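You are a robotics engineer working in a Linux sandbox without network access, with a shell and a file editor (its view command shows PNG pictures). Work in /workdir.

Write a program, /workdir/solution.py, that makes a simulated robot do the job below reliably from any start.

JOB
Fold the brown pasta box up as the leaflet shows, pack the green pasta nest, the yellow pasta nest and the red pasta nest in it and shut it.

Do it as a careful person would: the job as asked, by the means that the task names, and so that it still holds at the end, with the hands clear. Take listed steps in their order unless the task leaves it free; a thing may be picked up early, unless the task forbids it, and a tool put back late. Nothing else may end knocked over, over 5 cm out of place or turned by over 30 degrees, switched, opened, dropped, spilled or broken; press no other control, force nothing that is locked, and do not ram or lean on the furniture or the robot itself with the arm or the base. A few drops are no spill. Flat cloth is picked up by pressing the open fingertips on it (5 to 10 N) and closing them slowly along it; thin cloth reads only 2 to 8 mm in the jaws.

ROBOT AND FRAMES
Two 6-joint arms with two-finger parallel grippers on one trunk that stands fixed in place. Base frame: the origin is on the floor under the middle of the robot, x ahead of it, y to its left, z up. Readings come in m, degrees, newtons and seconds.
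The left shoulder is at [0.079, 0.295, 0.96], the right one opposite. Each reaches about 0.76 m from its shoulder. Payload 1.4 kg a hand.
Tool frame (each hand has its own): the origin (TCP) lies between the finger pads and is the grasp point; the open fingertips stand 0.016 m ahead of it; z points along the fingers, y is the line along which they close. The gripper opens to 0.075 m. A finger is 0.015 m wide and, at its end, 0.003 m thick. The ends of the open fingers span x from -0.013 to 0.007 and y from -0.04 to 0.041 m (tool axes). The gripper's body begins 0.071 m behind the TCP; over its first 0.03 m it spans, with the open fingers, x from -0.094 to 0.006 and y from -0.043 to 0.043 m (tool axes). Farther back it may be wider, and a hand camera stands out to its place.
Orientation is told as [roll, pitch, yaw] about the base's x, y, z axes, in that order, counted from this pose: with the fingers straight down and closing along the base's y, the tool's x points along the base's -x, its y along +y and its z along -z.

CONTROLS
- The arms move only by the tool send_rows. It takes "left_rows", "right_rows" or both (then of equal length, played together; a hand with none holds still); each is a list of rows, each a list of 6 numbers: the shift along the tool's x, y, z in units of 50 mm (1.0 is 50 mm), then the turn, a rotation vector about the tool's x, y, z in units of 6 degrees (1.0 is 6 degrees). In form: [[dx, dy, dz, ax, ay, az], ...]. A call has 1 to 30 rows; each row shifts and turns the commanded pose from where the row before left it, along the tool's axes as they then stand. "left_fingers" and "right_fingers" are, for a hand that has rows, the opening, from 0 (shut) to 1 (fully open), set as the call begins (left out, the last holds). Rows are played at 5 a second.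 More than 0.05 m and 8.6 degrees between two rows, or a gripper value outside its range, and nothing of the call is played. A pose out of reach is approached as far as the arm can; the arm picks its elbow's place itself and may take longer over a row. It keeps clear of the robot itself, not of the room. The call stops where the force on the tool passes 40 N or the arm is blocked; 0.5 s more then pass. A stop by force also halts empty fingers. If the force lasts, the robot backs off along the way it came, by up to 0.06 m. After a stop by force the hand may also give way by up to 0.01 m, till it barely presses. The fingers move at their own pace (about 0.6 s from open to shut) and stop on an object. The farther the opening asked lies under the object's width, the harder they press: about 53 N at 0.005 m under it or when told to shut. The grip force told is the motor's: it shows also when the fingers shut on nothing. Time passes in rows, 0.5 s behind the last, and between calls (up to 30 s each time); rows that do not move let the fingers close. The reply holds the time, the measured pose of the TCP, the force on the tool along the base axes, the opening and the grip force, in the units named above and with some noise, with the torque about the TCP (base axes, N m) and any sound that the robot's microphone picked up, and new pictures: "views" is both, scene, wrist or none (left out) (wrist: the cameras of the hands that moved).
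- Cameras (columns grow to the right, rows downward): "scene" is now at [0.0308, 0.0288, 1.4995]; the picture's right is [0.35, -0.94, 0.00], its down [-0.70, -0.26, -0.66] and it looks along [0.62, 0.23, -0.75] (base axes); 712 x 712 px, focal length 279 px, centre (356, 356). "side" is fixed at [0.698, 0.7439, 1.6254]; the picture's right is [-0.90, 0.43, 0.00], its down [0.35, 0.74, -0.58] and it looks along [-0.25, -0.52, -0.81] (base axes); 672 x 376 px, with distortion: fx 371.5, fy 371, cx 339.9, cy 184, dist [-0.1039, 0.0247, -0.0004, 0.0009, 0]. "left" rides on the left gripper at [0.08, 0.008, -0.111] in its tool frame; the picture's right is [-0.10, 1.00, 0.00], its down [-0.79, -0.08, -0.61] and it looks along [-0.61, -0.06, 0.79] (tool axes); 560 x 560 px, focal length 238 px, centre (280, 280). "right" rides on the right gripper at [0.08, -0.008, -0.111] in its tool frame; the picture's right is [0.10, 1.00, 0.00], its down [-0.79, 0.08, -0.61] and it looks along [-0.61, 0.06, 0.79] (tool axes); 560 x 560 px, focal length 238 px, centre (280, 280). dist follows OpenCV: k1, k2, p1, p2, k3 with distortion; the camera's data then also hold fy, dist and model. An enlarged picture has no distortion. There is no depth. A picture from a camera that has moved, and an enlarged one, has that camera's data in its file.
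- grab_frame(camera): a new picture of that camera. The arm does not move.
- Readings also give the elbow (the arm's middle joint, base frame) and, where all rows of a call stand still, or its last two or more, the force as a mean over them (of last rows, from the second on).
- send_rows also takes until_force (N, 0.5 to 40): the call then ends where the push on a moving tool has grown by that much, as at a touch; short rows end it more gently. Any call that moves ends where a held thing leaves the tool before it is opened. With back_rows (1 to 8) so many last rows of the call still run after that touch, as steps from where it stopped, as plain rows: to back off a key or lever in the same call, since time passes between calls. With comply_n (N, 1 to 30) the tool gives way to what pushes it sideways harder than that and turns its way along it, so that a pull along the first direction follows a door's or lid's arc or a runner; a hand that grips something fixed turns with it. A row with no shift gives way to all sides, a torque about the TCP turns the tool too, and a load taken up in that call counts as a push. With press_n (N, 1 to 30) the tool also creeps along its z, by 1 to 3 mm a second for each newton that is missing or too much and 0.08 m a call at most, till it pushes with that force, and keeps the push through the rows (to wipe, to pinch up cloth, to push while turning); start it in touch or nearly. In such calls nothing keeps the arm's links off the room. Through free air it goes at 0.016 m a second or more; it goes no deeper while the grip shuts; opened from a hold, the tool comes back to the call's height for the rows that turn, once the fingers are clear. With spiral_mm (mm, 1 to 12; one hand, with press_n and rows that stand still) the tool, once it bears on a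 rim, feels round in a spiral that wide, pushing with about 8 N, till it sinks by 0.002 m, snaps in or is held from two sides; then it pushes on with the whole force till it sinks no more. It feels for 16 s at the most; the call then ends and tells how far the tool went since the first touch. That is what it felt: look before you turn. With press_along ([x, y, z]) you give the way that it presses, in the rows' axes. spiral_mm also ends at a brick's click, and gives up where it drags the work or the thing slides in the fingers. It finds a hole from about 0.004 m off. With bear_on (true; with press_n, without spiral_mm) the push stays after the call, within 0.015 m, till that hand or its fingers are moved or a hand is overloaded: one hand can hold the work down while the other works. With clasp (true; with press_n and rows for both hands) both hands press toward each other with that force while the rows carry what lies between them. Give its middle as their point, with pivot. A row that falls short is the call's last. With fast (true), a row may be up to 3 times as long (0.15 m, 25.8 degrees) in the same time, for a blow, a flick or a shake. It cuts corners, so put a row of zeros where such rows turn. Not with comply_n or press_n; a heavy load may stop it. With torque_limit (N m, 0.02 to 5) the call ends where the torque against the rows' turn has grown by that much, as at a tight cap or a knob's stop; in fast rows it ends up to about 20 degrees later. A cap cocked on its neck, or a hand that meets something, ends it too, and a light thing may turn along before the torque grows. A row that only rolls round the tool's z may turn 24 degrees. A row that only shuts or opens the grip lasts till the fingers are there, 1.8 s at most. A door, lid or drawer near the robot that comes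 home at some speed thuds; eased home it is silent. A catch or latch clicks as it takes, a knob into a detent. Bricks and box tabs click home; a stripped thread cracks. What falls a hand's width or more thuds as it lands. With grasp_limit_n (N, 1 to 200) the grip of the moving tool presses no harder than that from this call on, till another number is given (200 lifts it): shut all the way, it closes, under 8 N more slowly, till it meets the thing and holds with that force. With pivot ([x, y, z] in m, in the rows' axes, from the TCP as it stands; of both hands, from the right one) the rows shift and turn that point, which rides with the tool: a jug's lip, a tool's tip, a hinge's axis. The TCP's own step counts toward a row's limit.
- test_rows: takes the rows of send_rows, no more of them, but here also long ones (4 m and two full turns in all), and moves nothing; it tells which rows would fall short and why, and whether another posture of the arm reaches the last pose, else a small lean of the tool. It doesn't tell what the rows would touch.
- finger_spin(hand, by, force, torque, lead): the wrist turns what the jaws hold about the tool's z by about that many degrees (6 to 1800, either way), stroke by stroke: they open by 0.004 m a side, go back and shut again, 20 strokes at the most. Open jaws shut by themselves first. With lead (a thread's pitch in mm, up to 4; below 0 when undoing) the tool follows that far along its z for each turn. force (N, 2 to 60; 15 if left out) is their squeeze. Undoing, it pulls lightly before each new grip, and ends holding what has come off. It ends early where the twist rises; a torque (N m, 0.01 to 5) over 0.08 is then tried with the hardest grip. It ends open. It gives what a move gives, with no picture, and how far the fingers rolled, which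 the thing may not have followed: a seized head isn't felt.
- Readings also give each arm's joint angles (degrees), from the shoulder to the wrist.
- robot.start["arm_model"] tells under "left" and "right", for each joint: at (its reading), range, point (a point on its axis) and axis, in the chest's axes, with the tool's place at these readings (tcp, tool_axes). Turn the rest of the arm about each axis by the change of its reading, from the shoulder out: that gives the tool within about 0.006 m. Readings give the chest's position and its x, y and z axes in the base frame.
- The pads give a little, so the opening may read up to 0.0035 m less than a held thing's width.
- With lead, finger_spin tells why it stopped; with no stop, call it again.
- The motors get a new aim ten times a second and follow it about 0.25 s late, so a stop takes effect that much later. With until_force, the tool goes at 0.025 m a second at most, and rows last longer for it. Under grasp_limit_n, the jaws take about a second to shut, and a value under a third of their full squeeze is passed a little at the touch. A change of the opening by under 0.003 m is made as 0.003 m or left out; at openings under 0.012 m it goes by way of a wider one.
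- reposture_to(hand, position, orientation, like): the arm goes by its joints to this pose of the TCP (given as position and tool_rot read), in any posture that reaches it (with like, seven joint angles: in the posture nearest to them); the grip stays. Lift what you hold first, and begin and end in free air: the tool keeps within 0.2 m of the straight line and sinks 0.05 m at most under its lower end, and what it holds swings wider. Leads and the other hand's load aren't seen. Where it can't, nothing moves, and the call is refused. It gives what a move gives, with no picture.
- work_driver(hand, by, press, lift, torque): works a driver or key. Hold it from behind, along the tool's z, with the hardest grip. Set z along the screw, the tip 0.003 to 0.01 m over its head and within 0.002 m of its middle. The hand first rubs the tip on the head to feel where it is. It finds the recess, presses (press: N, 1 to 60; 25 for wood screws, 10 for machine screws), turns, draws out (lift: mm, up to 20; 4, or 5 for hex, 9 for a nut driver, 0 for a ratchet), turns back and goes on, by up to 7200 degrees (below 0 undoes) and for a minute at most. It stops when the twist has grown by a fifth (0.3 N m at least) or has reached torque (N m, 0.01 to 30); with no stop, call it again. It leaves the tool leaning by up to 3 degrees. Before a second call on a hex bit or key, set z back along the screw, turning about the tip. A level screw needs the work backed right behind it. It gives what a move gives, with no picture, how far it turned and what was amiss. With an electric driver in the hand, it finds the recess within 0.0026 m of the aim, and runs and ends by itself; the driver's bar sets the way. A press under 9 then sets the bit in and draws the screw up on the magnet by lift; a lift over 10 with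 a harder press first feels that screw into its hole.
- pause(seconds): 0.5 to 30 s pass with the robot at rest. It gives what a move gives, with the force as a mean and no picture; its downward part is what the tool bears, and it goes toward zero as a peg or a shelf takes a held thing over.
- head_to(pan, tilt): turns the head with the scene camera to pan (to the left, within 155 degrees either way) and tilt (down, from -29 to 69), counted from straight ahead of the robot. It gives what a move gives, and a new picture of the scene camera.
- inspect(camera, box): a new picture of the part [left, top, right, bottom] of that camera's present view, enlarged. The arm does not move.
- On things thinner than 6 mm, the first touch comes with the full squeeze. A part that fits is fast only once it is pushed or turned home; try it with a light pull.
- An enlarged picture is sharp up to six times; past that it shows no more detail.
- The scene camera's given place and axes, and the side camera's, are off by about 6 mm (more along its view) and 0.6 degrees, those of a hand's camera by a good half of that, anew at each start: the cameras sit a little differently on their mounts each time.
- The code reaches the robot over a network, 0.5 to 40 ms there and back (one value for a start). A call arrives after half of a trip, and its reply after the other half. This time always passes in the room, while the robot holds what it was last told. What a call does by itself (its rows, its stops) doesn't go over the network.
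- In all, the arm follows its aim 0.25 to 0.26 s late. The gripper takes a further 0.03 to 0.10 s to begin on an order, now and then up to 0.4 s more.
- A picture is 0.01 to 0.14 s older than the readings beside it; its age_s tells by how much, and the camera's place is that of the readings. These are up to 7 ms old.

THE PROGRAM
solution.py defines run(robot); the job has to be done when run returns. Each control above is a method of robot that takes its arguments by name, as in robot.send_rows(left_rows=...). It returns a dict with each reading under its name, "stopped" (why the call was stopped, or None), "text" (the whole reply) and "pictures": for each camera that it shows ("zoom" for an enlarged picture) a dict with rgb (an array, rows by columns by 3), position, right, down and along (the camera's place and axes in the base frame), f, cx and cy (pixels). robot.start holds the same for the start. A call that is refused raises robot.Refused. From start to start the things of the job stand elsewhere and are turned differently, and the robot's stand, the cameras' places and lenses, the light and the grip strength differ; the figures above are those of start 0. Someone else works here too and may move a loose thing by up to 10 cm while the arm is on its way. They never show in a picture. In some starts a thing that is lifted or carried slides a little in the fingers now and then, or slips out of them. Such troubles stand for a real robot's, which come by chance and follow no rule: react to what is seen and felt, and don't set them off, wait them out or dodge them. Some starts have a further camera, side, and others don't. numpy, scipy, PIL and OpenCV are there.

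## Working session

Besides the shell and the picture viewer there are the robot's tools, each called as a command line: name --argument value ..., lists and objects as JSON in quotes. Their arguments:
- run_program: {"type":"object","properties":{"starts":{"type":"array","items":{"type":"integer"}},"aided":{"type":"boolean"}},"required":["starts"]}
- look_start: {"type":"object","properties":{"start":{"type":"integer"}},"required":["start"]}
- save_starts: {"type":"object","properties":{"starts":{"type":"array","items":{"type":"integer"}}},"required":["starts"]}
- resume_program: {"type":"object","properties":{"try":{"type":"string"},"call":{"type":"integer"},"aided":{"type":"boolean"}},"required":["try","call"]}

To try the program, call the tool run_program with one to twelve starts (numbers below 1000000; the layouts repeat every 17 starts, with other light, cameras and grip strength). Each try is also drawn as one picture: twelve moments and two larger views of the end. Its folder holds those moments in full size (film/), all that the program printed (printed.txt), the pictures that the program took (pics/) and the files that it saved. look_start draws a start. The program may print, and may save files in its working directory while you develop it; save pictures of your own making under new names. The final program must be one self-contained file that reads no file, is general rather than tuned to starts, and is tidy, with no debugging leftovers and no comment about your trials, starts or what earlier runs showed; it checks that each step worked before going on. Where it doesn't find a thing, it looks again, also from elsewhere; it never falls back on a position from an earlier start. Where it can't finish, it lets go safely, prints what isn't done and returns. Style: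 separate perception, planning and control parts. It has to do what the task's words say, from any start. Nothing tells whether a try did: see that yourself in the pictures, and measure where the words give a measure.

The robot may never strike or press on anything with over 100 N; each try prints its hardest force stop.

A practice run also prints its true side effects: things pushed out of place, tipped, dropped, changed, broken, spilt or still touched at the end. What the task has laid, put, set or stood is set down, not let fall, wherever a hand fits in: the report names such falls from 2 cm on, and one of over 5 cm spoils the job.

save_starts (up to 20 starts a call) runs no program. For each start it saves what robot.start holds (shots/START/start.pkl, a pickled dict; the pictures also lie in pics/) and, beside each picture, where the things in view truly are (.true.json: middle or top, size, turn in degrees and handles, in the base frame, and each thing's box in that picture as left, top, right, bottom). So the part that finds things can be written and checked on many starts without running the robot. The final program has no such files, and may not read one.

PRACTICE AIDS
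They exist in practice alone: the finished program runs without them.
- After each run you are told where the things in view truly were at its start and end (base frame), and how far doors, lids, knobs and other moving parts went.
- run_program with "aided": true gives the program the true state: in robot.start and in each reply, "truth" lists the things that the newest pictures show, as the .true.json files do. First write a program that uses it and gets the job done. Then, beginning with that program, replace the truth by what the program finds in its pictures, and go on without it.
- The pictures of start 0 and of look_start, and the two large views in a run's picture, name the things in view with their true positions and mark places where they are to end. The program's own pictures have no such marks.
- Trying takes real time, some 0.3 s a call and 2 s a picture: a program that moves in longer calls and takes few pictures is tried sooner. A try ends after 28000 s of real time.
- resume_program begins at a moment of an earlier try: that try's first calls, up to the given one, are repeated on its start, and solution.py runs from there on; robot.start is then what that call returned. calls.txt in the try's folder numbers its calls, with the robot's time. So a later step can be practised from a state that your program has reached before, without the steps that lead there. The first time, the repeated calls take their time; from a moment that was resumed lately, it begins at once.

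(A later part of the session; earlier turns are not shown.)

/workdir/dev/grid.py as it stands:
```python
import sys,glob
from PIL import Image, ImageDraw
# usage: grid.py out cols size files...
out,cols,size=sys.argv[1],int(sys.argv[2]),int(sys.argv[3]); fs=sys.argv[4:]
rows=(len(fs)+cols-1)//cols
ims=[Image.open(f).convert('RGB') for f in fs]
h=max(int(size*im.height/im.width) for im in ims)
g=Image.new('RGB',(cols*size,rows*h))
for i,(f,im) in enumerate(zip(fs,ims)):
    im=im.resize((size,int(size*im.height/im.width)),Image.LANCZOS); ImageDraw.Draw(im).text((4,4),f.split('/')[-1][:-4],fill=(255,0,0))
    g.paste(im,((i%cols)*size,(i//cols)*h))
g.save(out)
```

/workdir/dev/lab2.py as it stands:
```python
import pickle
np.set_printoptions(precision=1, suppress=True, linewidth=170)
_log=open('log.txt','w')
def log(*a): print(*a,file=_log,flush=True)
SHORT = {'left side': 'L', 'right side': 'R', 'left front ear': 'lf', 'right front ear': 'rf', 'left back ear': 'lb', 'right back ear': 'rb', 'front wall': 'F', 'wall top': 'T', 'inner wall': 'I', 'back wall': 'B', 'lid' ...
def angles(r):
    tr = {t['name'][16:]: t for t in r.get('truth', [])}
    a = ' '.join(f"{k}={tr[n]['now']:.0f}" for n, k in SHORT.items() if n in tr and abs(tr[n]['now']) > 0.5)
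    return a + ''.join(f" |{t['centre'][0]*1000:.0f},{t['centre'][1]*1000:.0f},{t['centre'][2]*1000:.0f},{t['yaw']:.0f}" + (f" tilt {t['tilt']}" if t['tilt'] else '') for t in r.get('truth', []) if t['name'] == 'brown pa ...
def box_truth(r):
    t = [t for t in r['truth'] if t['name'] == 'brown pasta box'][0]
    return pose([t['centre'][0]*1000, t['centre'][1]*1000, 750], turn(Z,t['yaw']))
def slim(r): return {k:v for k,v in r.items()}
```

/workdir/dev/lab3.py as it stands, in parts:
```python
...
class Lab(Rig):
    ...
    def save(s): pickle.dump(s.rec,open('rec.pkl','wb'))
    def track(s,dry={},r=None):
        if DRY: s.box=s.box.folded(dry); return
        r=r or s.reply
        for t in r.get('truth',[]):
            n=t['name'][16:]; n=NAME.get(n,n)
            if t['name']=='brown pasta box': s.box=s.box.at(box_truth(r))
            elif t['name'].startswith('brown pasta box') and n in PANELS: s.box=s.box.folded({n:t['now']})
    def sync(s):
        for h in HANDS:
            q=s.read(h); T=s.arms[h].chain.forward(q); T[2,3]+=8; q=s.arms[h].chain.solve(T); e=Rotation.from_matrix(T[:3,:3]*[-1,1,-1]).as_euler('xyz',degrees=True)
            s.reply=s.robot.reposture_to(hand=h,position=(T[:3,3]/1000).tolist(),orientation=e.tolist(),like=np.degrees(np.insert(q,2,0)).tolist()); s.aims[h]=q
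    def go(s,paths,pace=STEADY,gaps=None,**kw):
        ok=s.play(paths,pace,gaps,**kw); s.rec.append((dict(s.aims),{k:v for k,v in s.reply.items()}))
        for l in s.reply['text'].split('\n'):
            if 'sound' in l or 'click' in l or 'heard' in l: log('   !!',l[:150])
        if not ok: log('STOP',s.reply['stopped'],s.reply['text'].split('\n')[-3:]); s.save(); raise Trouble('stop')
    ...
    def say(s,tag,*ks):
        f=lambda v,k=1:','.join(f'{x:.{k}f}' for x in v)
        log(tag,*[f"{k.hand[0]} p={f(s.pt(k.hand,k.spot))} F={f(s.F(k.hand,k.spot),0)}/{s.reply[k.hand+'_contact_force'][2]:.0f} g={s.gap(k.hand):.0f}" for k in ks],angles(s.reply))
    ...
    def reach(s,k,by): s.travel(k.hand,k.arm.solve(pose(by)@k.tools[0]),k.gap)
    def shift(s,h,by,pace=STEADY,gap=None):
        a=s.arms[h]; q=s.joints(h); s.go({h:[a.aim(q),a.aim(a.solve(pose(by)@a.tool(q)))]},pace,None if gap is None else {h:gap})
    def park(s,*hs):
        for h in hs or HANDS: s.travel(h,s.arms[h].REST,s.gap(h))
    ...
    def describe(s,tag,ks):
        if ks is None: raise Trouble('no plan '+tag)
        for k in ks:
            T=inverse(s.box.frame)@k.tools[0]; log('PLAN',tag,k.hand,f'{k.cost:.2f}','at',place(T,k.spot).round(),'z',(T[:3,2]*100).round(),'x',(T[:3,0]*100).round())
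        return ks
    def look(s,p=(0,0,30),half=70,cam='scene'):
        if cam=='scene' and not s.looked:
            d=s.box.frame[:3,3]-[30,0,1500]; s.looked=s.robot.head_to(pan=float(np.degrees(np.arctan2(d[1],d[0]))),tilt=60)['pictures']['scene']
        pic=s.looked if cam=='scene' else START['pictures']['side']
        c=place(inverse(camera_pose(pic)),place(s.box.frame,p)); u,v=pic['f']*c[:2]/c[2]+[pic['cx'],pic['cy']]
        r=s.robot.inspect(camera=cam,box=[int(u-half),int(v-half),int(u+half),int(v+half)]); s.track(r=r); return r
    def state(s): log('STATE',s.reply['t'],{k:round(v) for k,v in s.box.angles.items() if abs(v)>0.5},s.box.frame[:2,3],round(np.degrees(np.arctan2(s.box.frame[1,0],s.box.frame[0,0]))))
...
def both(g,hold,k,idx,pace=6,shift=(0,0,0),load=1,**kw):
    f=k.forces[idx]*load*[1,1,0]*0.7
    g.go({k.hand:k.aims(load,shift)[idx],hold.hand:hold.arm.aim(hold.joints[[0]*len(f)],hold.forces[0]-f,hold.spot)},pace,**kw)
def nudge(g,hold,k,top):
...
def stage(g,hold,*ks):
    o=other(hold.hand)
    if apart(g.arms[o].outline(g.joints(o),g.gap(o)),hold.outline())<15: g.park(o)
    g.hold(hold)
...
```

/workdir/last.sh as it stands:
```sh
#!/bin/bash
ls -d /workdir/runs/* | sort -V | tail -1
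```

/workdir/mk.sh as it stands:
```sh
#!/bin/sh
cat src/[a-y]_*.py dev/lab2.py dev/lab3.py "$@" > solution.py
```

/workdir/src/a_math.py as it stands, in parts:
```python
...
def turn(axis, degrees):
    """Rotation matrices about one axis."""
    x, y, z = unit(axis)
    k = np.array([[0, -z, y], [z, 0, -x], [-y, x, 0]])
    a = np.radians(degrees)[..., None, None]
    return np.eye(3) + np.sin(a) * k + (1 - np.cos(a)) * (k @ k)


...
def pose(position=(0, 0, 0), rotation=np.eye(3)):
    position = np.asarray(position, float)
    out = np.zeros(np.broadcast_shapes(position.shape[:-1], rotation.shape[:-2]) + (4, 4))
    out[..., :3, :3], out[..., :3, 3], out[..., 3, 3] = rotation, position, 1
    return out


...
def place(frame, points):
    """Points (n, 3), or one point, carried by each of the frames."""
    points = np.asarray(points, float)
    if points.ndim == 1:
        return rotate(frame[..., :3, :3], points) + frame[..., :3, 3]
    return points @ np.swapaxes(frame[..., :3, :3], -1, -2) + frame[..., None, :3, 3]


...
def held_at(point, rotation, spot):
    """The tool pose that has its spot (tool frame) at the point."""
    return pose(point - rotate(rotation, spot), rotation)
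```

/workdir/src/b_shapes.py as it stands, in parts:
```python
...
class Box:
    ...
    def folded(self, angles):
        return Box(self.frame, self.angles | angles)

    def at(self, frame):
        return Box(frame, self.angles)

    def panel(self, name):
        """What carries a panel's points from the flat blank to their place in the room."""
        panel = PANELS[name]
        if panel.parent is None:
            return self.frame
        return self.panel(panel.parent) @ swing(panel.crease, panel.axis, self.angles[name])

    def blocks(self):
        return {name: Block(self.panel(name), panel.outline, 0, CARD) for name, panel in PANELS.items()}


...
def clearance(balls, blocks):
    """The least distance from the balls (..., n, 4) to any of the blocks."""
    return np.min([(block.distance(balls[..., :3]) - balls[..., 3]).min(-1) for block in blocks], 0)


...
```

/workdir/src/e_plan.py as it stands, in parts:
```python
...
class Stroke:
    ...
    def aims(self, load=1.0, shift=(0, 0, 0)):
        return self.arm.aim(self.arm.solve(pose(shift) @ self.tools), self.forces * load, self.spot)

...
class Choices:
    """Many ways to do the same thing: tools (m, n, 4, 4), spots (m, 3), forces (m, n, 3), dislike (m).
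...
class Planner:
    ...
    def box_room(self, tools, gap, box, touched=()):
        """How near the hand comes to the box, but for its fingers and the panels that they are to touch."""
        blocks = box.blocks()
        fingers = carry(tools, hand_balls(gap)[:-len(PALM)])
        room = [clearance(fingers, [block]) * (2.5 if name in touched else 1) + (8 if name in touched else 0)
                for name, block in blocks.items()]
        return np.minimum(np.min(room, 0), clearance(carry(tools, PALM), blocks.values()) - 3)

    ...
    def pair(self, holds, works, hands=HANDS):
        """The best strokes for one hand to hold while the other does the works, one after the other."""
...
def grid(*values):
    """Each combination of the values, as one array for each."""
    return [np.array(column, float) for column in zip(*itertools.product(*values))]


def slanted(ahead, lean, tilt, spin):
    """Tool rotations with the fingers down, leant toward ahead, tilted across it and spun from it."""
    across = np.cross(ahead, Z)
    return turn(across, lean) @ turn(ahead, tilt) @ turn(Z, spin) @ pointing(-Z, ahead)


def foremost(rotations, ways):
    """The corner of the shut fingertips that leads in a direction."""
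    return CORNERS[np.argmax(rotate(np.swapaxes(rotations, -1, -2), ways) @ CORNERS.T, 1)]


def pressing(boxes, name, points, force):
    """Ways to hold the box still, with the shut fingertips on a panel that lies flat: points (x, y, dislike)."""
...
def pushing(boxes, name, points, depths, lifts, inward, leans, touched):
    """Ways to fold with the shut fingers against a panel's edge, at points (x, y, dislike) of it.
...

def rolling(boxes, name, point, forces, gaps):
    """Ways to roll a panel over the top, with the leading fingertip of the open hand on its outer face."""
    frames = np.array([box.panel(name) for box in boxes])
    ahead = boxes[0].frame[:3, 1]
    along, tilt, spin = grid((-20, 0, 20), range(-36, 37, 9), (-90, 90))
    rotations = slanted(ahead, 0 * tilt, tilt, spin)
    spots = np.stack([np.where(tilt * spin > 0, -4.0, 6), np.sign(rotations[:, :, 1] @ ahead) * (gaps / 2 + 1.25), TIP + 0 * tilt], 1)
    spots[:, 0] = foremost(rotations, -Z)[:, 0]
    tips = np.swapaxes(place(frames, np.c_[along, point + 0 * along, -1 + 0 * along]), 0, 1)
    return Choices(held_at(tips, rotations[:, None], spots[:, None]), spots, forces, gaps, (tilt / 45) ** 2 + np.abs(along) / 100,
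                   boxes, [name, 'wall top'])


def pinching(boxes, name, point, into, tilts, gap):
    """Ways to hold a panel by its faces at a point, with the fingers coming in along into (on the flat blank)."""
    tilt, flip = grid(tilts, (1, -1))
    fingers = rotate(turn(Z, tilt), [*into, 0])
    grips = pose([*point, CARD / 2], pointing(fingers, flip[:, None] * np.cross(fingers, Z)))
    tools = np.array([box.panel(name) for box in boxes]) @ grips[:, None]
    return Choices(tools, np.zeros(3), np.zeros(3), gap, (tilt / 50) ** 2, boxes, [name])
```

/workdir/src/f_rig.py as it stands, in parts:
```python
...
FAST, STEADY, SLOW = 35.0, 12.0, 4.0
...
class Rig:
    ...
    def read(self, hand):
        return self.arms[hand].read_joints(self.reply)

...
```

resume_program --try "runs/022_start9" --call 50 --aided true

```text
start 9: the program ran to its end; ended at 347 s after 101 calls; force stops 0; side effects: none; picture: runs/023_start9/film.png
truly, at the start (base frame, m): brown pasta box middle [0.392, 0.069, 0.751], turned 45.0 degrees; green pasta nest middle [0.655, -0.325, 0.771], turned 47.0 degrees; brown pasta box inside top [0.391, 0.07, 0.753], turned 45.0 degrees; yellow pasta nest middle [0.589, -0.264, 0.771], turned 97.0 degrees; red pasta nest middle [0.523, -0.202, 0.771], turned 147.0 degrees; brown pasta box left back ear middle [0.24, 0.058, 0.751], turned to 0.0 degrees (shut 90.0, open 0.0); brown pasta box left side middle [0.31, -0.013, 0.751], turned to 0.0 degrees (shut 90.0, open 0.0); brown pasta box back wall middle [0.321, 0.14, 0.751], turned to -0.0 degrees (shut 90.0, open 0.0); brown pasta box left lid wing middle [0.177, 0.135, 0.751], turned to 0.0 degrees (shut 90.0, open 0.0); brown pasta box lid middle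 [0.253, 0.208, 0.751], turned to 0.0 degrees (shut 90.0, open 0.0); brown pasta box left front ear middle [0.383, -0.085, 0.751], turned to -0.0 degrees (shut 90.0, open 0.0); brown pasta box front wall middle [0.464, -0.002, 0.751], turned to -0.0 degrees (shut 90.0, open 0.0); pasta board middle [0.589, -0.264, 0.754], turned 47.0 degrees; brown pasta box right back ear middle [0.403, 0.221, 0.751], turned to 0.0 degrees (shut 90.0, open 0.0); brown pasta box wall top middle [0.483, -0.022, 0.751], turned to -0.0 degrees (shut 90.0, open 0.0); brown pasta box lid flap middle [0.189, 0.272, 0.751], turned to 0.0 degrees (shut 90.0, open 0.0)
truly, at the end (base frame, m): brown pasta box middle [0.402, 0.099, 0.752], turned 46.0 degrees; green pasta nest middle [0.655, -0.325, 0.771], turned 47.0 degrees; brown pasta box inside top [0.401, 0.1, 0.753], turned 46.0 degrees; yellow pasta nest middle [0.589, -0.264, 0.771], turned 97.0 degrees; red pasta nest middle [0.523, -0.202, 0.771], turned 147.0 degrees; brown pasta box lid flap middle [0.197, 0.3, 0.751], turned to -0.0 degrees (shut 90.0, open 0.0); brown pasta box right lid wing middle [0.334, 0.314, 0.752], turned to 0.0 degrees (shut 90.0, open 0.0); brown pasta box lid middle [0.262, 0.237, 0.751], turned to 0.0 degrees (shut 90.0, open 0.0); box leaflet middle [0.505, 0.453, 0.883], turned -38.0 degrees; brown pasta box left lid wing middle [0.186, 0.164, 0.752], turned to 0.0 degrees (shut 90.0, open 0.0); brown pasta box right back ear middle [0.398, 0.204, 0.782], turned to 82.3 degrees (shut 90.0, open 0.0); brown pasta box back wall middle [0.33, 0.17, 0.752], turned to -0.0 degrees (shut 90.0, open 0.0)
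truly, parts that move: brown pasta box left back ear turns from 90 (shut) to 0 (open) degrees: 0 at the start, -1.3 to 148.9 on the way, 84.6 at the end; brown pasta box left side turns from 90 (shut) to 0 (open) degrees: 0 at the start, 0 to 134.9 on the way, 71.2 at the end; brown pasta box back wall turns from 90 (shut) to 0 (open) degrees: -0 at the start, -0 to -0 on the way, -0 at the end; brown pasta box left lid wing turns from 90 (shut) to 0 (open) degrees: 0 at the start, 0 to 0 on the way, 0 at the end; brown pasta box lid turns from 90 (shut) to 0 (open) degrees: 0 at the start, 0 to 0 on the way, 0 at the end; brown pasta box left front ear turns from 90 (shut) to 0 (open) degrees: -0 at the start, -1.3 to 144.5 on the way, 81.2 at the end; brown pasta box front wall turns from 90 (shut) to 0 (open) degrees: -0 at the start, -0 to -0 on the way, -0 at the end; brown pasta box right back ear turns from 90 (shut) to 0 (open) degrees: 0 at the start, -2.4 to 145.6 on the way, 82.3 at the end
```

```bash
cd /workdir && grep -av PLAN $(./last.sh)/log.txt | cut -c1-170 | sed 's/ |[0-9,]*$//' | head -70; ls $(./last.sh)/pics | grep png | tail -4
```

```text
hold l p=48.8,4.3,0.5 F=-0,1,-22/28 g=0 L=42 R=79 rf=-1 rb=-1
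set r p=-70.0,0.6,21.7 F=6,-0,-7/5 g=0 L=135 R=79 rf=-1 rb=-1
wait r p=-69.8,0.7,21.7 F=6,-0,-7/3 g=0 L=135 R=79 lf=-1 rf=-1 lb=-1 rb=-1
rest r p=-122.4,-1.0,20.9 F=0,-0,-0/-2 g=0 L=77 R=79 lf=-1 rf=-1 lb=-1 rb=-1
STATE 144.8 {'right side': 79, 'right front ear': -1, 'right back ear': -1, 'left side': 77, 'left front ear': -1, 'left back ear': -1} [394.  68.] 45
hold l p=44.8,41.3,1.0 F=0,1,-10/14 g=0 L=77 R=79 lf=-1 rf=-1 lb=-1 rb=-1
ear r p=-72.7,-111.5,19.9 F=2,1,-1/1 g=0 L=83 R=79 lf=37 rf=-1 lb=-1 rb=-1
ear r p=-60.1,-101.4,18.7 F=1,2,-3/2 g=0 L=82 R=79 lf=59 rf=-1 lb=-1 rb=-1
ear r p=-51.2,-86.6,18.1 F=0,2,-3/1 g=0 L=80 R=79 lf=80 rf=-1 lb=-1 rb=-1
rest r p=-77.8,-113.9,13.0 F=-0,-1,3/-2 g=0 L=77 R=79 lf=38 rf=-1 lb=-1 rb=-1
ear r p=-52.4,-74.5,19.3 F=0,2,-2/0 g=0 L=78 R=79 lf=95 rf=-1 lb=-1 rb=-1
ear r p=-55.9,-56.0,16.2 F=0,1,0/-1 g=0 L=78 R=79 lf=119 rf=-1 lb=-1 rb=-1
ear r p=-69.3,-39.9,15.4 F=-1,0,2/-2 g=0 L=73 R=79 lf=144 rf=-1 lb=-1 rb=-1
wait r p=-70.0,-39.6,15.1 F=-1,0,2/-1 g=0 L=73 R=79 lf=144 rf=-1 lb=-1 rb=-1
rest r p=-51.8,-92.9,19.6 F=0,1,-2/-0 g=0 L=73 R=79 lf=82 rf=-1 lb=-1 rb=-1
STATE 175.0 {'right side': 79, 'right front ear': -1, 'right back ear': -1, 'left side': 73, 'left front ear': 82, 'left back ear': -1} [394.  68.] 45
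slid l p=10.3,89.9,1.0 F=-3,9,0/10 g=0 L=73 R=79 lf=82 rf=-1 lb=-1 rb=-1
STATE 189.2 {'right side': 79, 'right front ear': -1, 'right back ear': -1, 'left side': 73, 'left front ear': 82, 'left back ear': -1} [359. 113.] 44
hold r p=-47.5,-1.6,0.4 F=0,0,-11/15 g=0 L=73 R=79 lf=82 rf=-1 lb=-1 rb=-1
ear l p=73.6,-111.2,13.4 F=-1,2,2/-1 g=0 L=73 R=93 lf=82 rf=38 lb=-1 rb=-1
ear l p=61.5,-103.8,13.2 F=-1,3,1/-1 g=0 L=73 R=92 lf=82 rf=60 lb=-1 rb=-1
ear l p=52.6,-89.7,12.4 F=0,1,1/-0 g=0 L=73 R=92 lf=82 rf=82 lb=-1 rb=-1
rest l p=79.6,-114.6,14.8 F=-0,-0,-1/0 g=0 L=73 R=81 lf=82 rf=44 lb=-1 rb=-1
ear l p=49.3,-74.7,12.2 F=-1,0,5/-2 g=0 L=73 R=79 lf=82 rf=112 lb=-1 rb=-1
ear l p=53.1,-54.8,14.5 F=-0,0,3/-2 g=0 L=73 R=72 lf=82 rf=121 lb=-1 rb=-1
ear l p=62.5,-42.2,14.9 F=0,-0,1/-1 g=0 L=73 R=72 lf=82 rf=142 lb=-1 rb=-1
wait l p=62.5,-42.0,15.1 F=0,-0,1/-1 g=0 L=73 R=72 lf=82 rf=142 lb=-1 rb=-1
rest l p=56.4,-98.6,19.5 F=0,0,-2/0 g=0 L=73 R=72 lf=82 rf=80 lb=-1 rb=-1
STATE 242.5 {'right side': 72, 'right front ear': 80, 'right back ear': -1, 'left side': 73, 'left front ear': 82, 'left back ear': -1} [360. 114.] 44
hold r p=-47.4,-113.7,-2.4 F=-0,1,-9/10 g=0 L=73 R=72 lf=82 rf=80 lb=-1 rb=-1
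ear l p=74.3,112.6,14.9 F=0,0,4/-2 g=0 L=73 R=83 lf=82 rf=80 rb=34
ear l p=58.3,100.3,15.8 F=1,-1,3/-2 g=0 L=73 R=83 lf=82 rf=80 rb=61
ear l p=51.0,85.7,16.1 F=0,-0,0/-2 g=0 L=73 R=83 lf=82 rf=80 rb=84
rest l p=78.1,111.0,14.9 F=2,2,5/0 g=0 L=73 R=79 lf=82 rf=80 rb=40
ear l p=50.2,68.6,19.4 F=-1,0,3/-1 g=0 L=73 R=79 lf=82 rf=80 rb=105
ear l p=57.7,49.5,19.9 F=1,-0,1/2 g=0 L=73 R=77 lf=82 rf=80 lb=-1 rb=128
ear l p=64.4,38.2,19.2 F=0,0,2/1 g=0 L=73 R=75 lf=82 rf=80 lb=-1 rb=146
wait l p=64.5,37.9,19.3 F=0,0,2/1 g=0 L=73 R=75 lf=82 rf=80 lb=-1 rb=146
rest l p=54.2,94.5,17.6 F=-1,1,5/-0 g=0 L=73 R=75 lf=82 rf=80 rb=83
STATE 275.9 {'right side': 75, 'right front ear': 80, 'right back ear': 83, 'left side': 73, 'left front ear': 82, 'left back ear': -1} [360. 114.] 44
slid l p=17.3,-5.1,1.5 F=6,-11,-21/18 g=0 L=73 R=75 lf=81 rf=80 lb=-1 rb=82
STATE 294.0 {'right side': 75, 'right front ear': 80, 'right back ear': 82, 'left side': 73, 'left front ear': 81, 'left back ear': -1} [402.  99.] 46
hold r p=-45.8,-111.5,-2.3 F=1,0,-9/9 g=0 L=73 R=75 lf=81 rf=80 lb=-1 rb=82
ear l p=-78.7,112.5,12.7 F=1,-1,4/-1 g=0 L=89 lf=81 rf=80 lb=32 rb=82
ear l p=-58.5,98.3,14.3 F=-1,-1,6/0 g=0 L=89 lf=81 rf=80 lb=64 rb=82
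ear l p=-50.0,84.5,14.4 F=-1,-1,2/2 g=0 L=89 lf=81 rf=80 lb=85 rb=82
rest l p=-79.9,113.8,11.7 F=-2,-0,7/-3 g=0 L=78 lf=81 rf=80 lb=41 rb=82
ear l p=-48.7,70.3,17.5 F=0,-0,1/1 g=0 L=78 lf=81 rf=80 lb=102 rb=82
ear l p=-54.8,51.9,17.9 F=0,0,2/1 g=0 L=75 lf=81 rf=80 lb=126 rb=82
ear l p=-67.1,36.7,17.6 F=0,-0,2/2 g=0 L=71 R=75 lf=81 rf=80 lb=149 rb=82
wait l p=-67.1,36.1,17.8 F=-0,-0,1/2 g=0 L=71 R=75 lf=81 rf=80 lb=149 rb=82
rest l p=-52.9,89.0,15.7 F=2,2,7/-2 g=0 L=71 lf=81 rf=80 lb=85 rb=82
STATE 339.4 {'right side': 75, 'right front ear': 80, 'right back ear': 82, 'left side': 71, 'left front ear': 81, 'left back ear': 85} [402.  99.] 46
STATE 347.3 {'right side': 75, 'right front ear': 80, 'right back ear': 82, 'left side': 71, 'left front ear': 81, 'left back ear': 85} [402.  99.] 46
154_zoom.png
163_zoom.png
183_zoom.png
187_zoom.png
```

```bash
cd /workdir
python3 dev/grid.py /tmp/g.png 2 600 runs/023_start9/pics/187_zoom.png runs/023_start9/film/$(ls runs/023_start9/film | tail -1); tail -3 runs/023_start9/calls.txt | cut -c1-150
```

```text
149 342.6 s send_rows
150 347.3 s send_rows
151 347.4 s inspect
```

View /tmp/g.png

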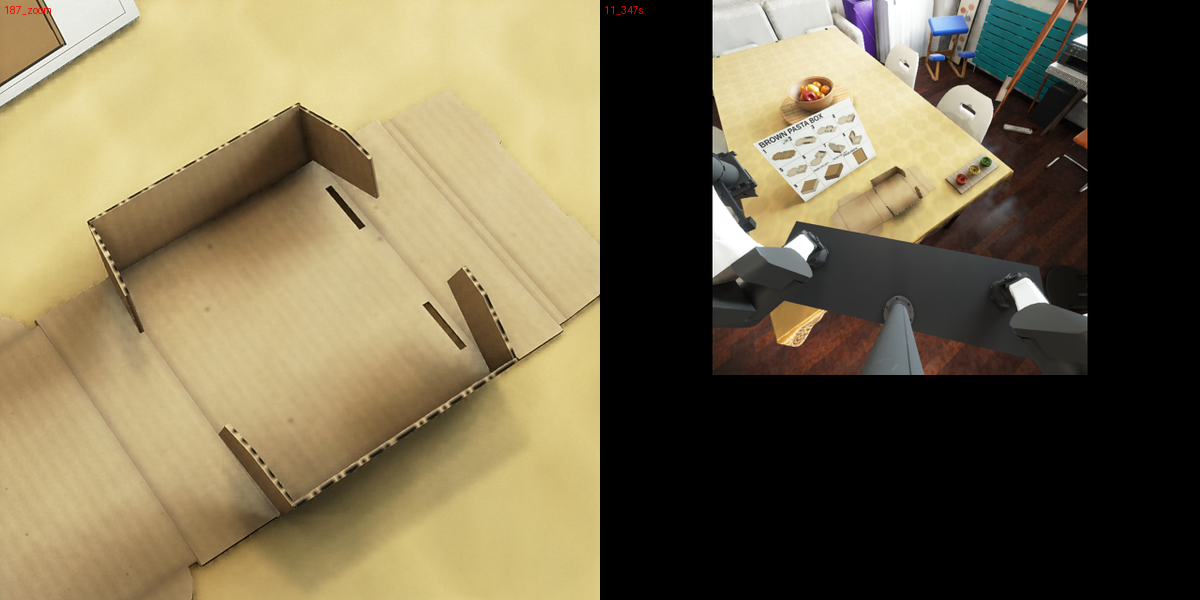

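```bash
cd /workdir && cat > dev/e10.py <<'E'
KN={'left side':71,'right side':75,'left front ear':81,'right front ear':80,'left back ear':85,'right back ear':82}
def front(box,FTI): return [box.folded({'front wall':f,'wall top':t,'inner wall':i}) for f,t,i in FTI]
def run(robot):
    g=Lab(robot,KN); g.box=g.box.at(pose((402,99,750),turn(Z,46))); g.sync(); g.look()
    fam=['front wall','wall top','inner wall']; pts=[(x,-178,abs(x)/100) for x in (-15,0,15)]
    try:
        A=[(0,0,0),(0,0,0),(2,1,1),(4,2.5,2),(8,5,4.5),(14,9,8),(22,14,13),(32,18,16),(45,18,16)]
        N=pushing(front(g.box,A),'inner wall',pts,[0]*9,[-5,1,2,3,4,5.5,6.5,7,7],[11,11,11,11,10,8,6,4,2],{0:0,6:0},fam)
        A=[(18,0,0),(18,0,0),(26,7,6),(36,14,12),(46,16,14),(58,16,14),(72,10,9),(90,6,5)]
        P=pushing(front(g.box,A),'inner wall',pts,[10]*8,[0,0,3,5.5,6,6,4,2.5],[0,2,2,2,0,0,0,0],{16:0.1,24:0},fam)
        H=pressing(front(g.box,[(0,0,0),(90,0,0)]),'base',[(x,y,abs(x)/150) for x in (-30,0,30) for y in (30,50)],-24*Z)
        hold,k1,k2=g.describe('front',g.pl.pair(H,[N,P])); out=-g.box.frame[:3,1]
        g.stage(hold)
        dz=nudge(g,hold,k1,{'front wall':18})
        g.reach(k2,out*9+Z*(dz+3)); g.go({k2.hand:k2.aims(0,Z*dz+out*5)[0]},SLOW); g.say('ready',k2)
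        for idx in ([0,1],[2],[3],[4],[5],[6],[7]): both(g,hold,k2,idx,6,Z*dz); g.say('break',k2)
        g.look(cam='side',half=50)
        for d in (10,20,30,40,50): both(g,hold,k2,[7],6,Z*(dz-d*0.3)-out*d); g.say('on',k2)
        g.look(cam='side',half=50); g.look()
        both(g,hold,k2,[7,6,5,4,3,2],14,Z*dz+out*12,0); g.say('rest',k2); g.track({'front wall':55}); g.shift(hold.hand,12*Z)
    except Trouble as e: log('TROUBLE',e)
    g.park(); g.look(); g.state(); g.save()
E
./mk.sh dev/e10.py && time python3 dev/dry.py rest; grep -a 'PLAN\|TROU\|ROUTE' /tmp/log.txt | cut -c1-200
```

```text
last: STATE 57.6 {'front wall': 55, 'right side': 75, 'right front ear': 80, 'right back ear': 82, 'left s
dry t 57.6
PLAN front left 0.06 at [-0. 50.  3.] z [  -6.   -6. -100.] x [-100.    2.    6.]
PLAN front right 0.23 at [   0. -178.    0.] z [ 41.  -0. -91.] x [-91.   0. -41.]
PLAN front right 0.46 at [   0. -171.   22.] z [ 41.  25. -88.] x [-91.  11. -39.]
real	0m1.186s
user	0m1.116s
sys	0m0.137s
```

resume_program --try "runs/023_start9" --call 151 --aided true

```text
start 9: the program ran to its end; ended at 406 s after 36 calls; force stops 0; side effects: none; picture: runs/024_start9/film.png
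truly, at the start (base frame, m): brown pasta box middle [0.392, 0.069, 0.751], turned 45.0 degrees; green pasta nest middle [0.655, -0.325, 0.771], turned 47.0 degrees; brown pasta box inside top [0.391, 0.07, 0.753], turned 45.0 degrees; yellow pasta nest middle [0.589, -0.264, 0.771], turned 97.0 degrees; red pasta nest middle [0.523, -0.202, 0.771], turned 147.0 degrees; brown pasta box left back ear middle [0.24, 0.058, 0.751], turned to 0.0 degrees (shut 90.0, open 0.0); brown pasta box left side middle [0.31, -0.013, 0.751], turned to 0.0 degrees (shut 90.0, open 0.0); brown pasta box back wall middle [0.321, 0.14, 0.751], turned to -0.0 degrees (shut 90.0, open 0.0); brown pasta box left lid wing middle [0.177, 0.135, 0.751], turned to 0.0 degrees (shut 90.0, open 0.0); brown pasta box lid middle [0.253, 0.208, 0.751], turned to 0.0 degrees (shut 90.0, open 0.0); brown pasta box left front ear middle [0.383, -0.085, 0.751], turned to -0.0 degrees (shut 90.0, open 0.0); brown pasta box front wall middle [0.464, -0.002, 0.751], turned to -0.0 degrees (shut 90.0, open 0.0); pasta board middle [0.589, -0.264, 0.754], turned 47.0 degrees; brown pasta box right back ear middle [0.403, 0.221, 0.751], turned to 0.0 degrees (shut 90.0, open 0.0); brown pasta box wall top middle [0.483, -0.022, 0.751], turned to -0.0 degrees (shut 90.0, open 0.0); brown pasta box lid flap middle [0.189, 0.272, 0.751], turned to 0.0 degrees (shut 90.0, open 0.0)
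truly, at the end (base frame, m): brown pasta box middle [0.402, 0.099, 0.752], turned 46.0 degrees; green pasta nest middle [0.655, -0.325, 0.771], turned 47.0 degrees; brown pasta box inside top [0.401, 0.1, 0.753], turned 46.0 degrees; yellow pasta nest middle [0.589, -0.264, 0.771], turned 97.0 degrees; red pasta nest middle [0.523, -0.202, 0.771], turned 147.0 degrees; brown pasta box lid flap middle [0.196, 0.299, 0.751], turned to 0.0 degrees (shut 90.0, open 0.0); brown pasta box right lid wing middle [0.333, 0.313, 0.752], turned to 0.0 degrees (shut 90.0, open 0.0); brown pasta box lid middle [0.261, 0.236, 0.752], turned to -0.0 degrees (shut 90.0, open 0.0); box leaflet middle [0.505, 0.453, 0.883], turned -38.0 degrees; brown pasta box left lid wing middle [0.186, 0.162, 0.752], turned to 0.0 degrees (shut 90.0, open 0.0); brown pasta box right back ear middle [0.398, 0.205, 0.782], turned to 82.3 degrees (shut 90.0, open 0.0)
truly, parts that move: brown pasta box left back ear turns from 90 (shut) to 0 (open) degrees: 0 at the start, -1.3 to 148.9 on the way, 84.6 at the end; brown pasta box left side turns from 90 (shut) to 0 (open) degrees: 0 at the start, 0 to 134.9 on the way, 68.9 at the end; brown pasta box back wall turns from 90 (shut) to 0 (open) degrees: -0 at the start, -0 to -0 on the way, 0 at the end; brown pasta box left lid wing turns from 90 (shut) to 0 (open) degrees: 0 at the start, 0 to 0 on the way, 0 at the end; brown pasta box lid turns from 90 (shut) to 0 (open) degrees: 0 at the start, 0 to 0 on the way, -0 at the end; brown pasta box left front ear turns from 90 (shut) to 0 (open) degrees: -0 at the start, -1.3 to 144.5 on the way, 81.8 at the end; brown pasta box front wall turns from 90 (shut) to 0 (open) degrees: -0 at the start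, -0 to 99.1 on the way, 52.1 at the end; brown pasta box right back ear turns from 90 (shut) to 0 (open) degrees: 0 at the start, -1.2 to 145.6 on the way, 82.3 at the end
```

```bash
cd /workdir && grep -av PLAN $(./last.sh)/log.txt | cut -c1-170 | head -50; ls $(./last.sh)/pics | grep zoom.png | tail -5
```

```text
hold l p=-1.2,54.0,-0.5 F=0,2,-21/27 g=0 L=71 R=75 lf=81 rf=80 lb=85 rb=82 |402,99,751,46
down dz=-5.7 r p=-8.0,-180.0,-5.7 F=1,0,-7/10 g=0 L=71 R=75 lf=81 rf=80 lb=85 rb=82 |402,99,751,46
edge r p=-7.2,-177.4,-5.2 F=3,9,-7/10 g=0 L=71 R=75 lf=81 rf=80 lb=85 rb=82 |402,99,751,46
load r p=-5.8,-175.5,-5.0 F=3,12,-8/11 g=0 L=71 R=75 lf=81 rf=80 lb=85 rb=82 |402,99,751,46
lift r p=-7.4,-175.5,-5.4 F=2,12,-1/2 g=0 L=71 R=75 lf=81 rf=80 lb=85 rb=82 |402,99,751,46
lift r p=-6.8,-175.4,0.9 F=2,12,3/-2 g=0 L=71 R=75 lf=81 rf=80 lb=85 rb=82 F=2 T=2 I=2 |402,99,751,46
lift r p=0.9,-114.0,79.3 F=-1,5,1/2 g=0 L=71 R=75 lf=81 rf=80 lb=85 rb=82 F=41 T=36 I=12 |402,99,751,46
off r p=0.5,-131.1,83.4 F=0,-0,-2/0 g=0 L=71 R=75 lf=81 rf=80 lb=85 rb=82 F=16 T=13 |402,99,751,46
ready r p=-1.8,-174.1,14.5 F=-1,-0,2/-0 g=0 L=71 R=75 lf=81 rf=80 lb=85 rb=82 F=16 T=13 |402,99,751,46
break r p=-1.4,-164.9,15.2 F=-0,0,1/0 g=0 L=71 R=75 lf=81 rf=80 lb=85 rb=82 F=16 T=13 |402,99,751,46
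break r p=-1.5,-151.5,39.4 F=-0,1,2/-1 g=0 L=71 R=75 lf=81 rf=80 lb=85 rb=82 F=28 T=17 I=2 |402,99,751,46
break r p=-0.5,-129.0,61.0 F=-0,3,1/-1 g=0 L=71 R=75 lf=81 rf=80 lb=85 rb=82 F=40 T=25 I=6 |402,99,751,46
break r p=-0.3,-110.6,71.3 F=0,2,2/-1 g=0 L=71 R=75 lf=81 rf=80 lb=85 rb=82 F=52 T=25 I=6 |402,99,751,46
break r p=-1.2,-93.1,79.0 F=-1,2,2/-1 g=0 L=71 R=75 lf=81 rf=81 lb=85 rb=82 F=64 T=25 I=6 |402,99,751,46
break r p=-1.1,-86.1,82.8 F=0,2,1/-1 g=0 L=71 R=75 lf=82 rf=83 lb=85 rb=82 F=69 T=25 I=6 |402,99,751,46
break r p=-1.4,-68.9,84.0 F=1,2,0/-1 g=0 L=71 R=75 lf=86 rf=86 lb=85 rb=82 F=80 T=25 I=6 |402,99,751,46
on r p=-0.2,-57.2,82.4 F=1,1,-0/2 g=0 L=71 R=75 lf=93 rf=92 lb=85 rb=82 F=88 T=25 I=6 |402,99,751,46
on r p=-0.6,-48.1,78.7 F=1,1,-0/-0 g=0 L=71 R=75 lf=101 rf=103 lb=85 rb=82 F=94 T=26 I=6 |402,99,751,46
on r p=-0.7,-41.8,75.4 F=-0,3,0/2 g=0 L=71 R=74 lf=107 rf=111 lb=85 rb=82 F=95 T=31 I=9 |402,99,751,46
on r p=-0.9,-36.0,72.5 F=-0,4,0/2 g=0 L=71 R=73 lf=116 rf=122 lb=85 rb=82 F=97 T=35 I=10 |402,99,751,46
on r p=0.2,-25.1,71.4 F=0,4,-1/2 g=0 L=70 R=73 lf=123 rf=131 lb=85 rb=82 F=99 T=40 I=12 |402,99,751,46
rest r p=1.6,-175.3,42.2 F=2,1,-3/0 g=0 L=69 R=72 lf=82 rf=80 lb=85 rb=82 F=52 T=17 I=2 |402,99,751,46
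STATE 406.1 {'front wall': 52, 'wall top': 17, 'inner wall': 2, 'right side': 72, 'right front ear': 80, 'right back ear': 82, 'left side': 69, 'left front ear': 82, 'lef
193_zoom.png
215_zoom.png
221_zoom.png
222_zoom.png
227_zoom.png
```

```bash
cd /workdir && P=runs/024_start9/pics; python3 dev/grid.py /tmp/g.png 3 520 $P/221_zoom.png $P/222_zoom.png $P/227_zoom.png
```

```text
(no output)
```

View /tmp/g.png

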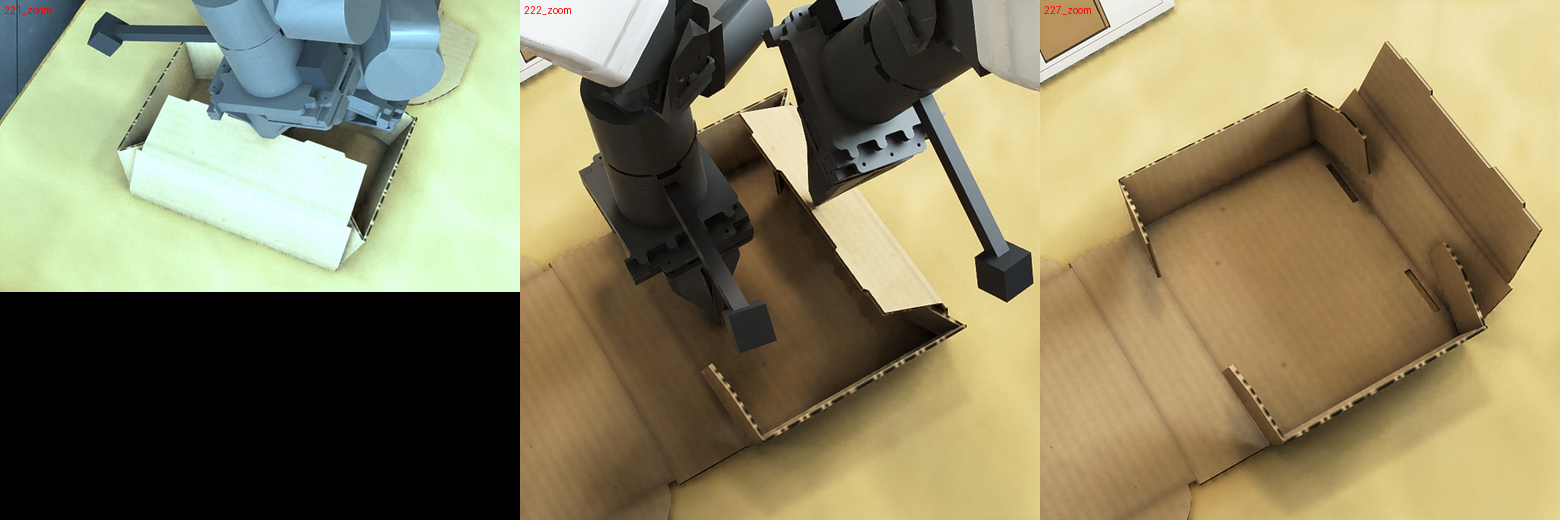

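```bash
cd /workdir && cat dev/e7.py | cut -c1-220; cut -c1-140 runs/020_start9/log.txt | head -40
```

```text
def run(robot):
    g=Lab(robot)
    for h in HANDS: g.sync(h,g.parkq(h))
    h='left'; o='right'; n='R'; d=V(1,0,0); O=d*91.5+V(0,15,1.3); ax=np.cross(d,Z); lean=12; g.dz[h]=-1.5
    R=turn(ax,-lean)@pointing(-Z,-ax)@turn(Y,-18); sy=-np.sign(R[:,1]@d); sp=(5,sy*2.5,16)
    hold(g,o,(-50,0),toward(g,o,(-50,0),25),N=15)
    def dirs(th): return d*cosd(th)+Z*sind(th), -d*sind(th)+Z*cosd(th)
    def P(th,sl=9):
        u,n=dirs(th); u2,_=dirs(max(th,97-lean)); return O+u*48-n*1.3-u2*sl
    def C(t,M): return g.C(h,P(t),R,sp,dirs(t)[1]*M/0.04)
    g.over(h,P(55),R,sp,0); th=55
    for top,wait in ((130,0),(130,10),(130,30),(150,0),(165,0),(178,0),(178,10)):
        g.go(h,[C(x,np.interp(x,[70,120],[0,0.15])) for x in np.linspace(th,top,9)],8); g.say(f'top{top} M={g.F(h,sp)@dirs(top)[1]*0.04:.2f}',(h,sp))
        if wait: g.reply=robot.pause(seconds=wait); g.say(f' waited {wait}',(h,sp))
        if top==178: g.look((60,0,10),50)
        g.go(h,[C(x,0) for x in np.linspace(top,th,9)],12); g.say('   rest',(h,sp))
    for i in range(3): g.reply=robot.pause(seconds=10); g.say('later')
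    g.park(h); unhold(g,o); g.park(o); g.look(); g.say('end'); g.save()
sync left 92.4 [ 1.5 -2.1  3.2 -2.9 -1.   4.5]
sync right 93.2 [ 1.   0.1  0.  -1.4  0.6 -0. ]
hold r p=-53.8,0.9,0.3 F=0,0,-15/23 g=0.0/38 R=70 rf=-1 rb=-1 |392,69,751,45
top130 M=0.15 l p=68.6,15.9,31.3 F=-3,-0,-2/3 g=0.0/38 R=129 rf=-1 rb=-1 |392,69,751,45
   rest l p=120.5,14.6,32.0 F=-1,-0,-1/1 g=0.0/37 R=71 rf=-1 rb=-1 |392,69,751,45
top130 M=0.08 l p=66.1,16.0,29.9 F=-2,0,-0/2 g=0.0/38 R=133 rf=-1 rb=-1 |393,69,751,45
 waited 10 l p=66.0,16.1,29.7 F=-2,0,0/1 g=0.0/38 R=133 rf=-1 rb=-1 |393,69,751,45
   rest l p=119.6,15.4,31.6 F=-1,-0,0/1 g=0.0/38 R=78 rf=-1 rb=-1 |393,69,751,45
top130 M=0.04 l p=66.9,16.1,28.7 F=-2,1,1/-0 g=0.0/38 R=133 rf=-1 rb=-1 |393,69,751,45
 waited 30 l p=66.8,16.3,28.7 F=-2,1,1/0 g=0.0/37 R=133 rf=-1 rb=-1 |393,69,751,45
   rest l p=120.9,15.4,30.6 F=-1,-0,0/1 g=0.0/38 R=78 rf=-1 rb=-1 |393,69,751,45
top150 M=0.38 l p=63.2,17.3,25.5 F=-4,-1,-9/12 g=0.0/37 R=141 rf=-12 rb=-12 |393,69,751,45
   rest l p=121.2,14.7,31.6 F=-1,-1,-1/1 g=0.0/38 R=80 rf=-1 rb=-1 |393,69,751,45
top165 M=0.79 l p=62.3,17.6,24.1 F=-5,-3,-19/23 g=0.0/38 R=145 rf=-20 rb=-20 |393,69,751,45
   rest l p=119.8,15.2,30.3 F=-1,0,1/2 g=0.0/38 R=82 rf=-9 rb=-9 |393,69,751,45
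top178 M=0.98 l p=58.5,18.4,19.1 F=-4,-4,-24/27 g=0.0/38 R=152 rf=-44 rb=-44 |393,69,751,45
   rest l p=118.1,15.9,31.5 F=-1,0,1/0 g=0.0/38 R=89 rf=-38 rb=-38 |393,69,751,45
top178 M=0.76 l p=54.2,17.3,15.9 F=-3,-3,-19/24 g=0.0/38 R=161 rf=-79 rb=-78 |393,69,751,45
 waited 10 l p=54.2,17.4,15.6 F=-3,-3,-19/24 g=0.0/38 R=161 rf=-79 rb=-79 |393,69,751,45
   rest l p=120.9,15.5,31.7 F=-1,0,-1/1 g=0.0/38 R=96 rf=-45 rb=-45 |393,69,751,45
later R=96 rf=-45 rb=-45 |393,69,751,45
later R=96 rf=-45 rb=-45 |393,69,751,45
later R=96 rf=-45 rb=-45 |393,69,751,45
end rb=-45 |393,70,752,45
```

```bash
cd /workdir && tail -1 runs/024_start9/calls.txt && python3 - <<'E'
s=open('src/e_plan.py').read()
a=s.index('def rolling('); b=s.index('def pinching(')
s=s[:a]+'''def rolling(boxes, name, point, forces, gap):
    """Ways to roll a panel over the top, with the leading fingertip of the open hand on its outer face."""
    frames = np.array([box.panel(name) for box in boxes])
    ahead = boxes[0].frame[:3, 1]
    along, tilt, spin = grid((-20, 0, 20), range(-36, 37, 9), (-90, 90))
    rotations = slanted(ahead, 0 * tilt, tilt, spin)
    spots = foremost(rotations, -Z)
    spots[:, 1] = np.sign(rotations[:, :, 1] @ ahead) * (gap / 2 + 1.25)
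    tips = np.swapaxes(place(frames, np.c_[along, point + 0 * along, -1 + 0 * along]), 0, 1)
    return Choices(held_at(tips, rotations[:, None], spots[:, None]), spots, forces, gap, (tilt / 45) ** 2 + np.abs(along) / 100,
                   boxes, [name, 'wall top'])


'''+s[b:]
s=s.replace("room = [clearance(fingers, [block]) * (2.5 if name in touched else 1) + (8 if name in touched else 0)\n                for name, block in blocks.items()]","room = [clearance(fingers, [block]) + (14 if name in touched else 0) for name, block in blocks.items()]")
open('src/e_plan.py','w').write(s)
E
cat >> dev/lab3.py <<'E'
def front(box,FTI): return [box.folded({'front wall':f,'wall top':t,'inner wall':i}) for f,t,i in FTI]
E
cat > dev/e11.py <<'E'
KN={'left side':69,'right side':72,'left front ear':81,'right front ear':80,'left back ear':85,'right back ear':82,'front wall':52,'wall top':17,'inner wall':2}
def run(robot):
    g=Lab(robot,KN); g.box=g.box.at(pose((402,99,750),turn(Z,46))); g.sync(); g.look()
    try:
        A=[(52,17,2),(66,26,6),(78,33,8),(82,45,10),(82,60,12),(82,75,13),(84,90,15),(87,95,25),(89,92,45),(90,90,63),(90,90,78)]
        B=front(g.box,A); nrm=np.array([b.panel('inner wall')[:3,2] for b in B])
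        R=rolling(B,'inner wall',-131.1-36,nrm*np.array([0,2,3,4,5,5,5,5,5,5,5])[:,None],62)
        H=pressing(front(g.box,[(50,0,0),(90,90,0)]),'base',[(x,y,abs(x)/150) for x in (-30,0,30) for y in (50,100,140)],-18*Z)
        hold,k=g.describe('roll',g.pl.pair(H,[R])); out=-g.box.frame[:3,1]; dz=-2
        g.stage(hold); g.reach(k,out*15)
        for i in range(8): both(g,hold,k,[i],6,Z*dz); g.say(f'roll {A[i]}',k)
        g.look(cam='side',half=50)
        for i,gap in ((8,44),(9,30),(10,18)):
            both(g,hold,k,[i],8,Z*dz-out*(62-gap)/2,gaps={k.hand:gap}); g.say(f'roll {A[i]}',k)
        g.look(cam='side',half=50)
        both(g,hold,k,[10],8,Z*dz-out*(62-18)/2+out*2,0,gaps={k.hand:0},grasp_limit_n=30,rest=5); g.say('squeeze',k)
        g.look(cam='side',half=50)
        both(g,hold,k,[10],8,Z*dz-out*(62-18)/2+out*2,0,gaps={k.hand:30},rest=2); g.say('open',k)
        g.track({'front wall':90,'wall top':90,'inner wall':90}); g.shift(k.hand,70*Z); g.shift(hold.hand,12*Z)
    except Trouble as e: log('TROUBLE',e)
    g.park(); g.look(); g.state(); g.save()
E
./mk.sh dev/e11.py && time python3 dev/dry.py rest; grep -a 'PLAN\|TROU\|ROUTE' /tmp/log.txt | cut -c1-200
```

```text
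187 406.2 s inspect
last: STATE 38.199999999999996 {'front wall': 90, 'wall top': 90, 'inner wall': 90, 'right side': 72, 'rig
dry t 38.199999999999996
PLAN roll left 0.01 at [  0. 100.   3.] z [  -2.   -8. -100.] x [-87. -48.   6.]
PLAN roll right 0.24 at [   0. -122.   79.] z [ 31.   0. -95.] x [-95.   0. -31.]
real	0m0.823s
user	0m0.794s
sys	0m0.134s
```

resume_program --try "runs/024_start9" --call 187 --aided true

```text
start 9: the program ran to its end; ended at 447 s after 28 calls; force stops 0; side effects: none; picture: runs/025_start9/film.png
truly, at the start (base frame, m): brown pasta box middle [0.392, 0.069, 0.751], turned 45.0 degrees; green pasta nest middle [0.655, -0.325, 0.771], turned 47.0 degrees; brown pasta box inside top [0.391, 0.07, 0.753], turned 45.0 degrees; yellow pasta nest middle [0.589, -0.264, 0.771], turned 97.0 degrees; red pasta nest middle [0.523, -0.202, 0.771], turned 147.0 degrees; brown pasta box left back ear middle [0.24, 0.058, 0.751], turned to 0.0 degrees (shut 90.0, open 0.0); brown pasta box left side middle [0.31, -0.013, 0.751], turned to 0.0 degrees (shut 90.0, open 0.0); brown pasta box back wall middle [0.321, 0.14, 0.751], turned to -0.0 degrees (shut 90.0, open 0.0); brown pasta box left lid wing middle [0.177, 0.135, 0.751], turned to 0.0 degrees (shut 90.0, open 0.0); brown pasta box lid middle [0.253, 0.208, 0.751], turned to 0.0 degrees (shut 90.0, open 0.0); brown pasta box left front ear middle [0.383, -0.085, 0.751], turned to -0.0 degrees (shut 90.0, open 0.0); brown pasta box front wall middle [0.464, -0.002, 0.751], turned to -0.0 degrees (shut 90.0, open 0.0); pasta board middle [0.589, -0.264, 0.754], turned 47.0 degrees; brown pasta box right back ear middle [0.403, 0.221, 0.751], turned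 to 0.0 degrees (shut 90.0, open 0.0); brown pasta box wall top middle [0.483, -0.022, 0.751], turned to -0.0 degrees (shut 90.0, open 0.0); brown pasta box lid flap middle [0.189, 0.272, 0.751], turned to 0.0 degrees (shut 90.0, open 0.0)
truly, at the end (base frame, m): brown pasta box middle [0.402, 0.099, 0.752], turned 46.0 degrees; green pasta nest middle [0.655, -0.325, 0.771], turned 47.0 degrees; brown pasta box inside top [0.401, 0.1, 0.753], turned 46.0 degrees; yellow pasta nest middle [0.589, -0.264, 0.771], turned 97.0 degrees; red pasta nest middle [0.523, -0.202, 0.771], turned 147.0 degrees; brown pasta box lid flap middle [0.196, 0.299, 0.751], turned to -0.0 degrees (shut 90.0, open 0.0); brown pasta box right lid wing middle [0.333, 0.313, 0.752], turned to 0.0 degrees (shut 90.0, open 0.0); brown pasta box lid middle [0.261, 0.236, 0.751], turned to 0.0 degrees (shut 90.0, open 0.0); box leaflet middle [0.505, 0.453, 0.883], turned -38.0 degrees; brown pasta box left lid wing middle [0.186, 0.162, 0.752], turned to 0.0 degrees (shut 90.0, open 0.0); brown pasta box right back ear middle [0.396, 0.202, 0.78], turned to 82.3 degrees (shut 90.0, open 0.0)
truly, parts that move: brown pasta box left back ear turns from 90 (shut) to 0 (open) degrees: 0 at the start, 0 to 84.6 on the way, 84.5 at the end; brown pasta box left side turns from 90 (shut) to 0 (open) degrees: 0 at the start, 0 to 92 on the way, 77.6 at the end; brown pasta box back wall turns from 90 (shut) to 0 (open) degrees: -0 at the start, -0 to 0.7 on the way, -0 at the end; brown pasta box left lid wing turns from 90 (shut) to 0 (open) degrees: 0 at the start, 0 to 0 on the way, 0 at the end; brown pasta box lid turns from 90 (shut) to 0 (open) degrees: 0 at the start, 0 to 0.1 on the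 way, 0 at the end; brown pasta box left front ear turns from 90 (shut) to 0 (open) degrees: -0 at the start, -0 to 131.2 on the way, 81.9 at the end; brown pasta box front wall turns from 90 (shut) to 0 (open) degrees: -0 at the start, -0 to 99.1 on the way, 54.7 at the end; brown pasta box right back ear turns from 90 (shut) to 0 (open) degrees: 0 at the start, 0 to 82.3 on the way, 82.3 at the end
```

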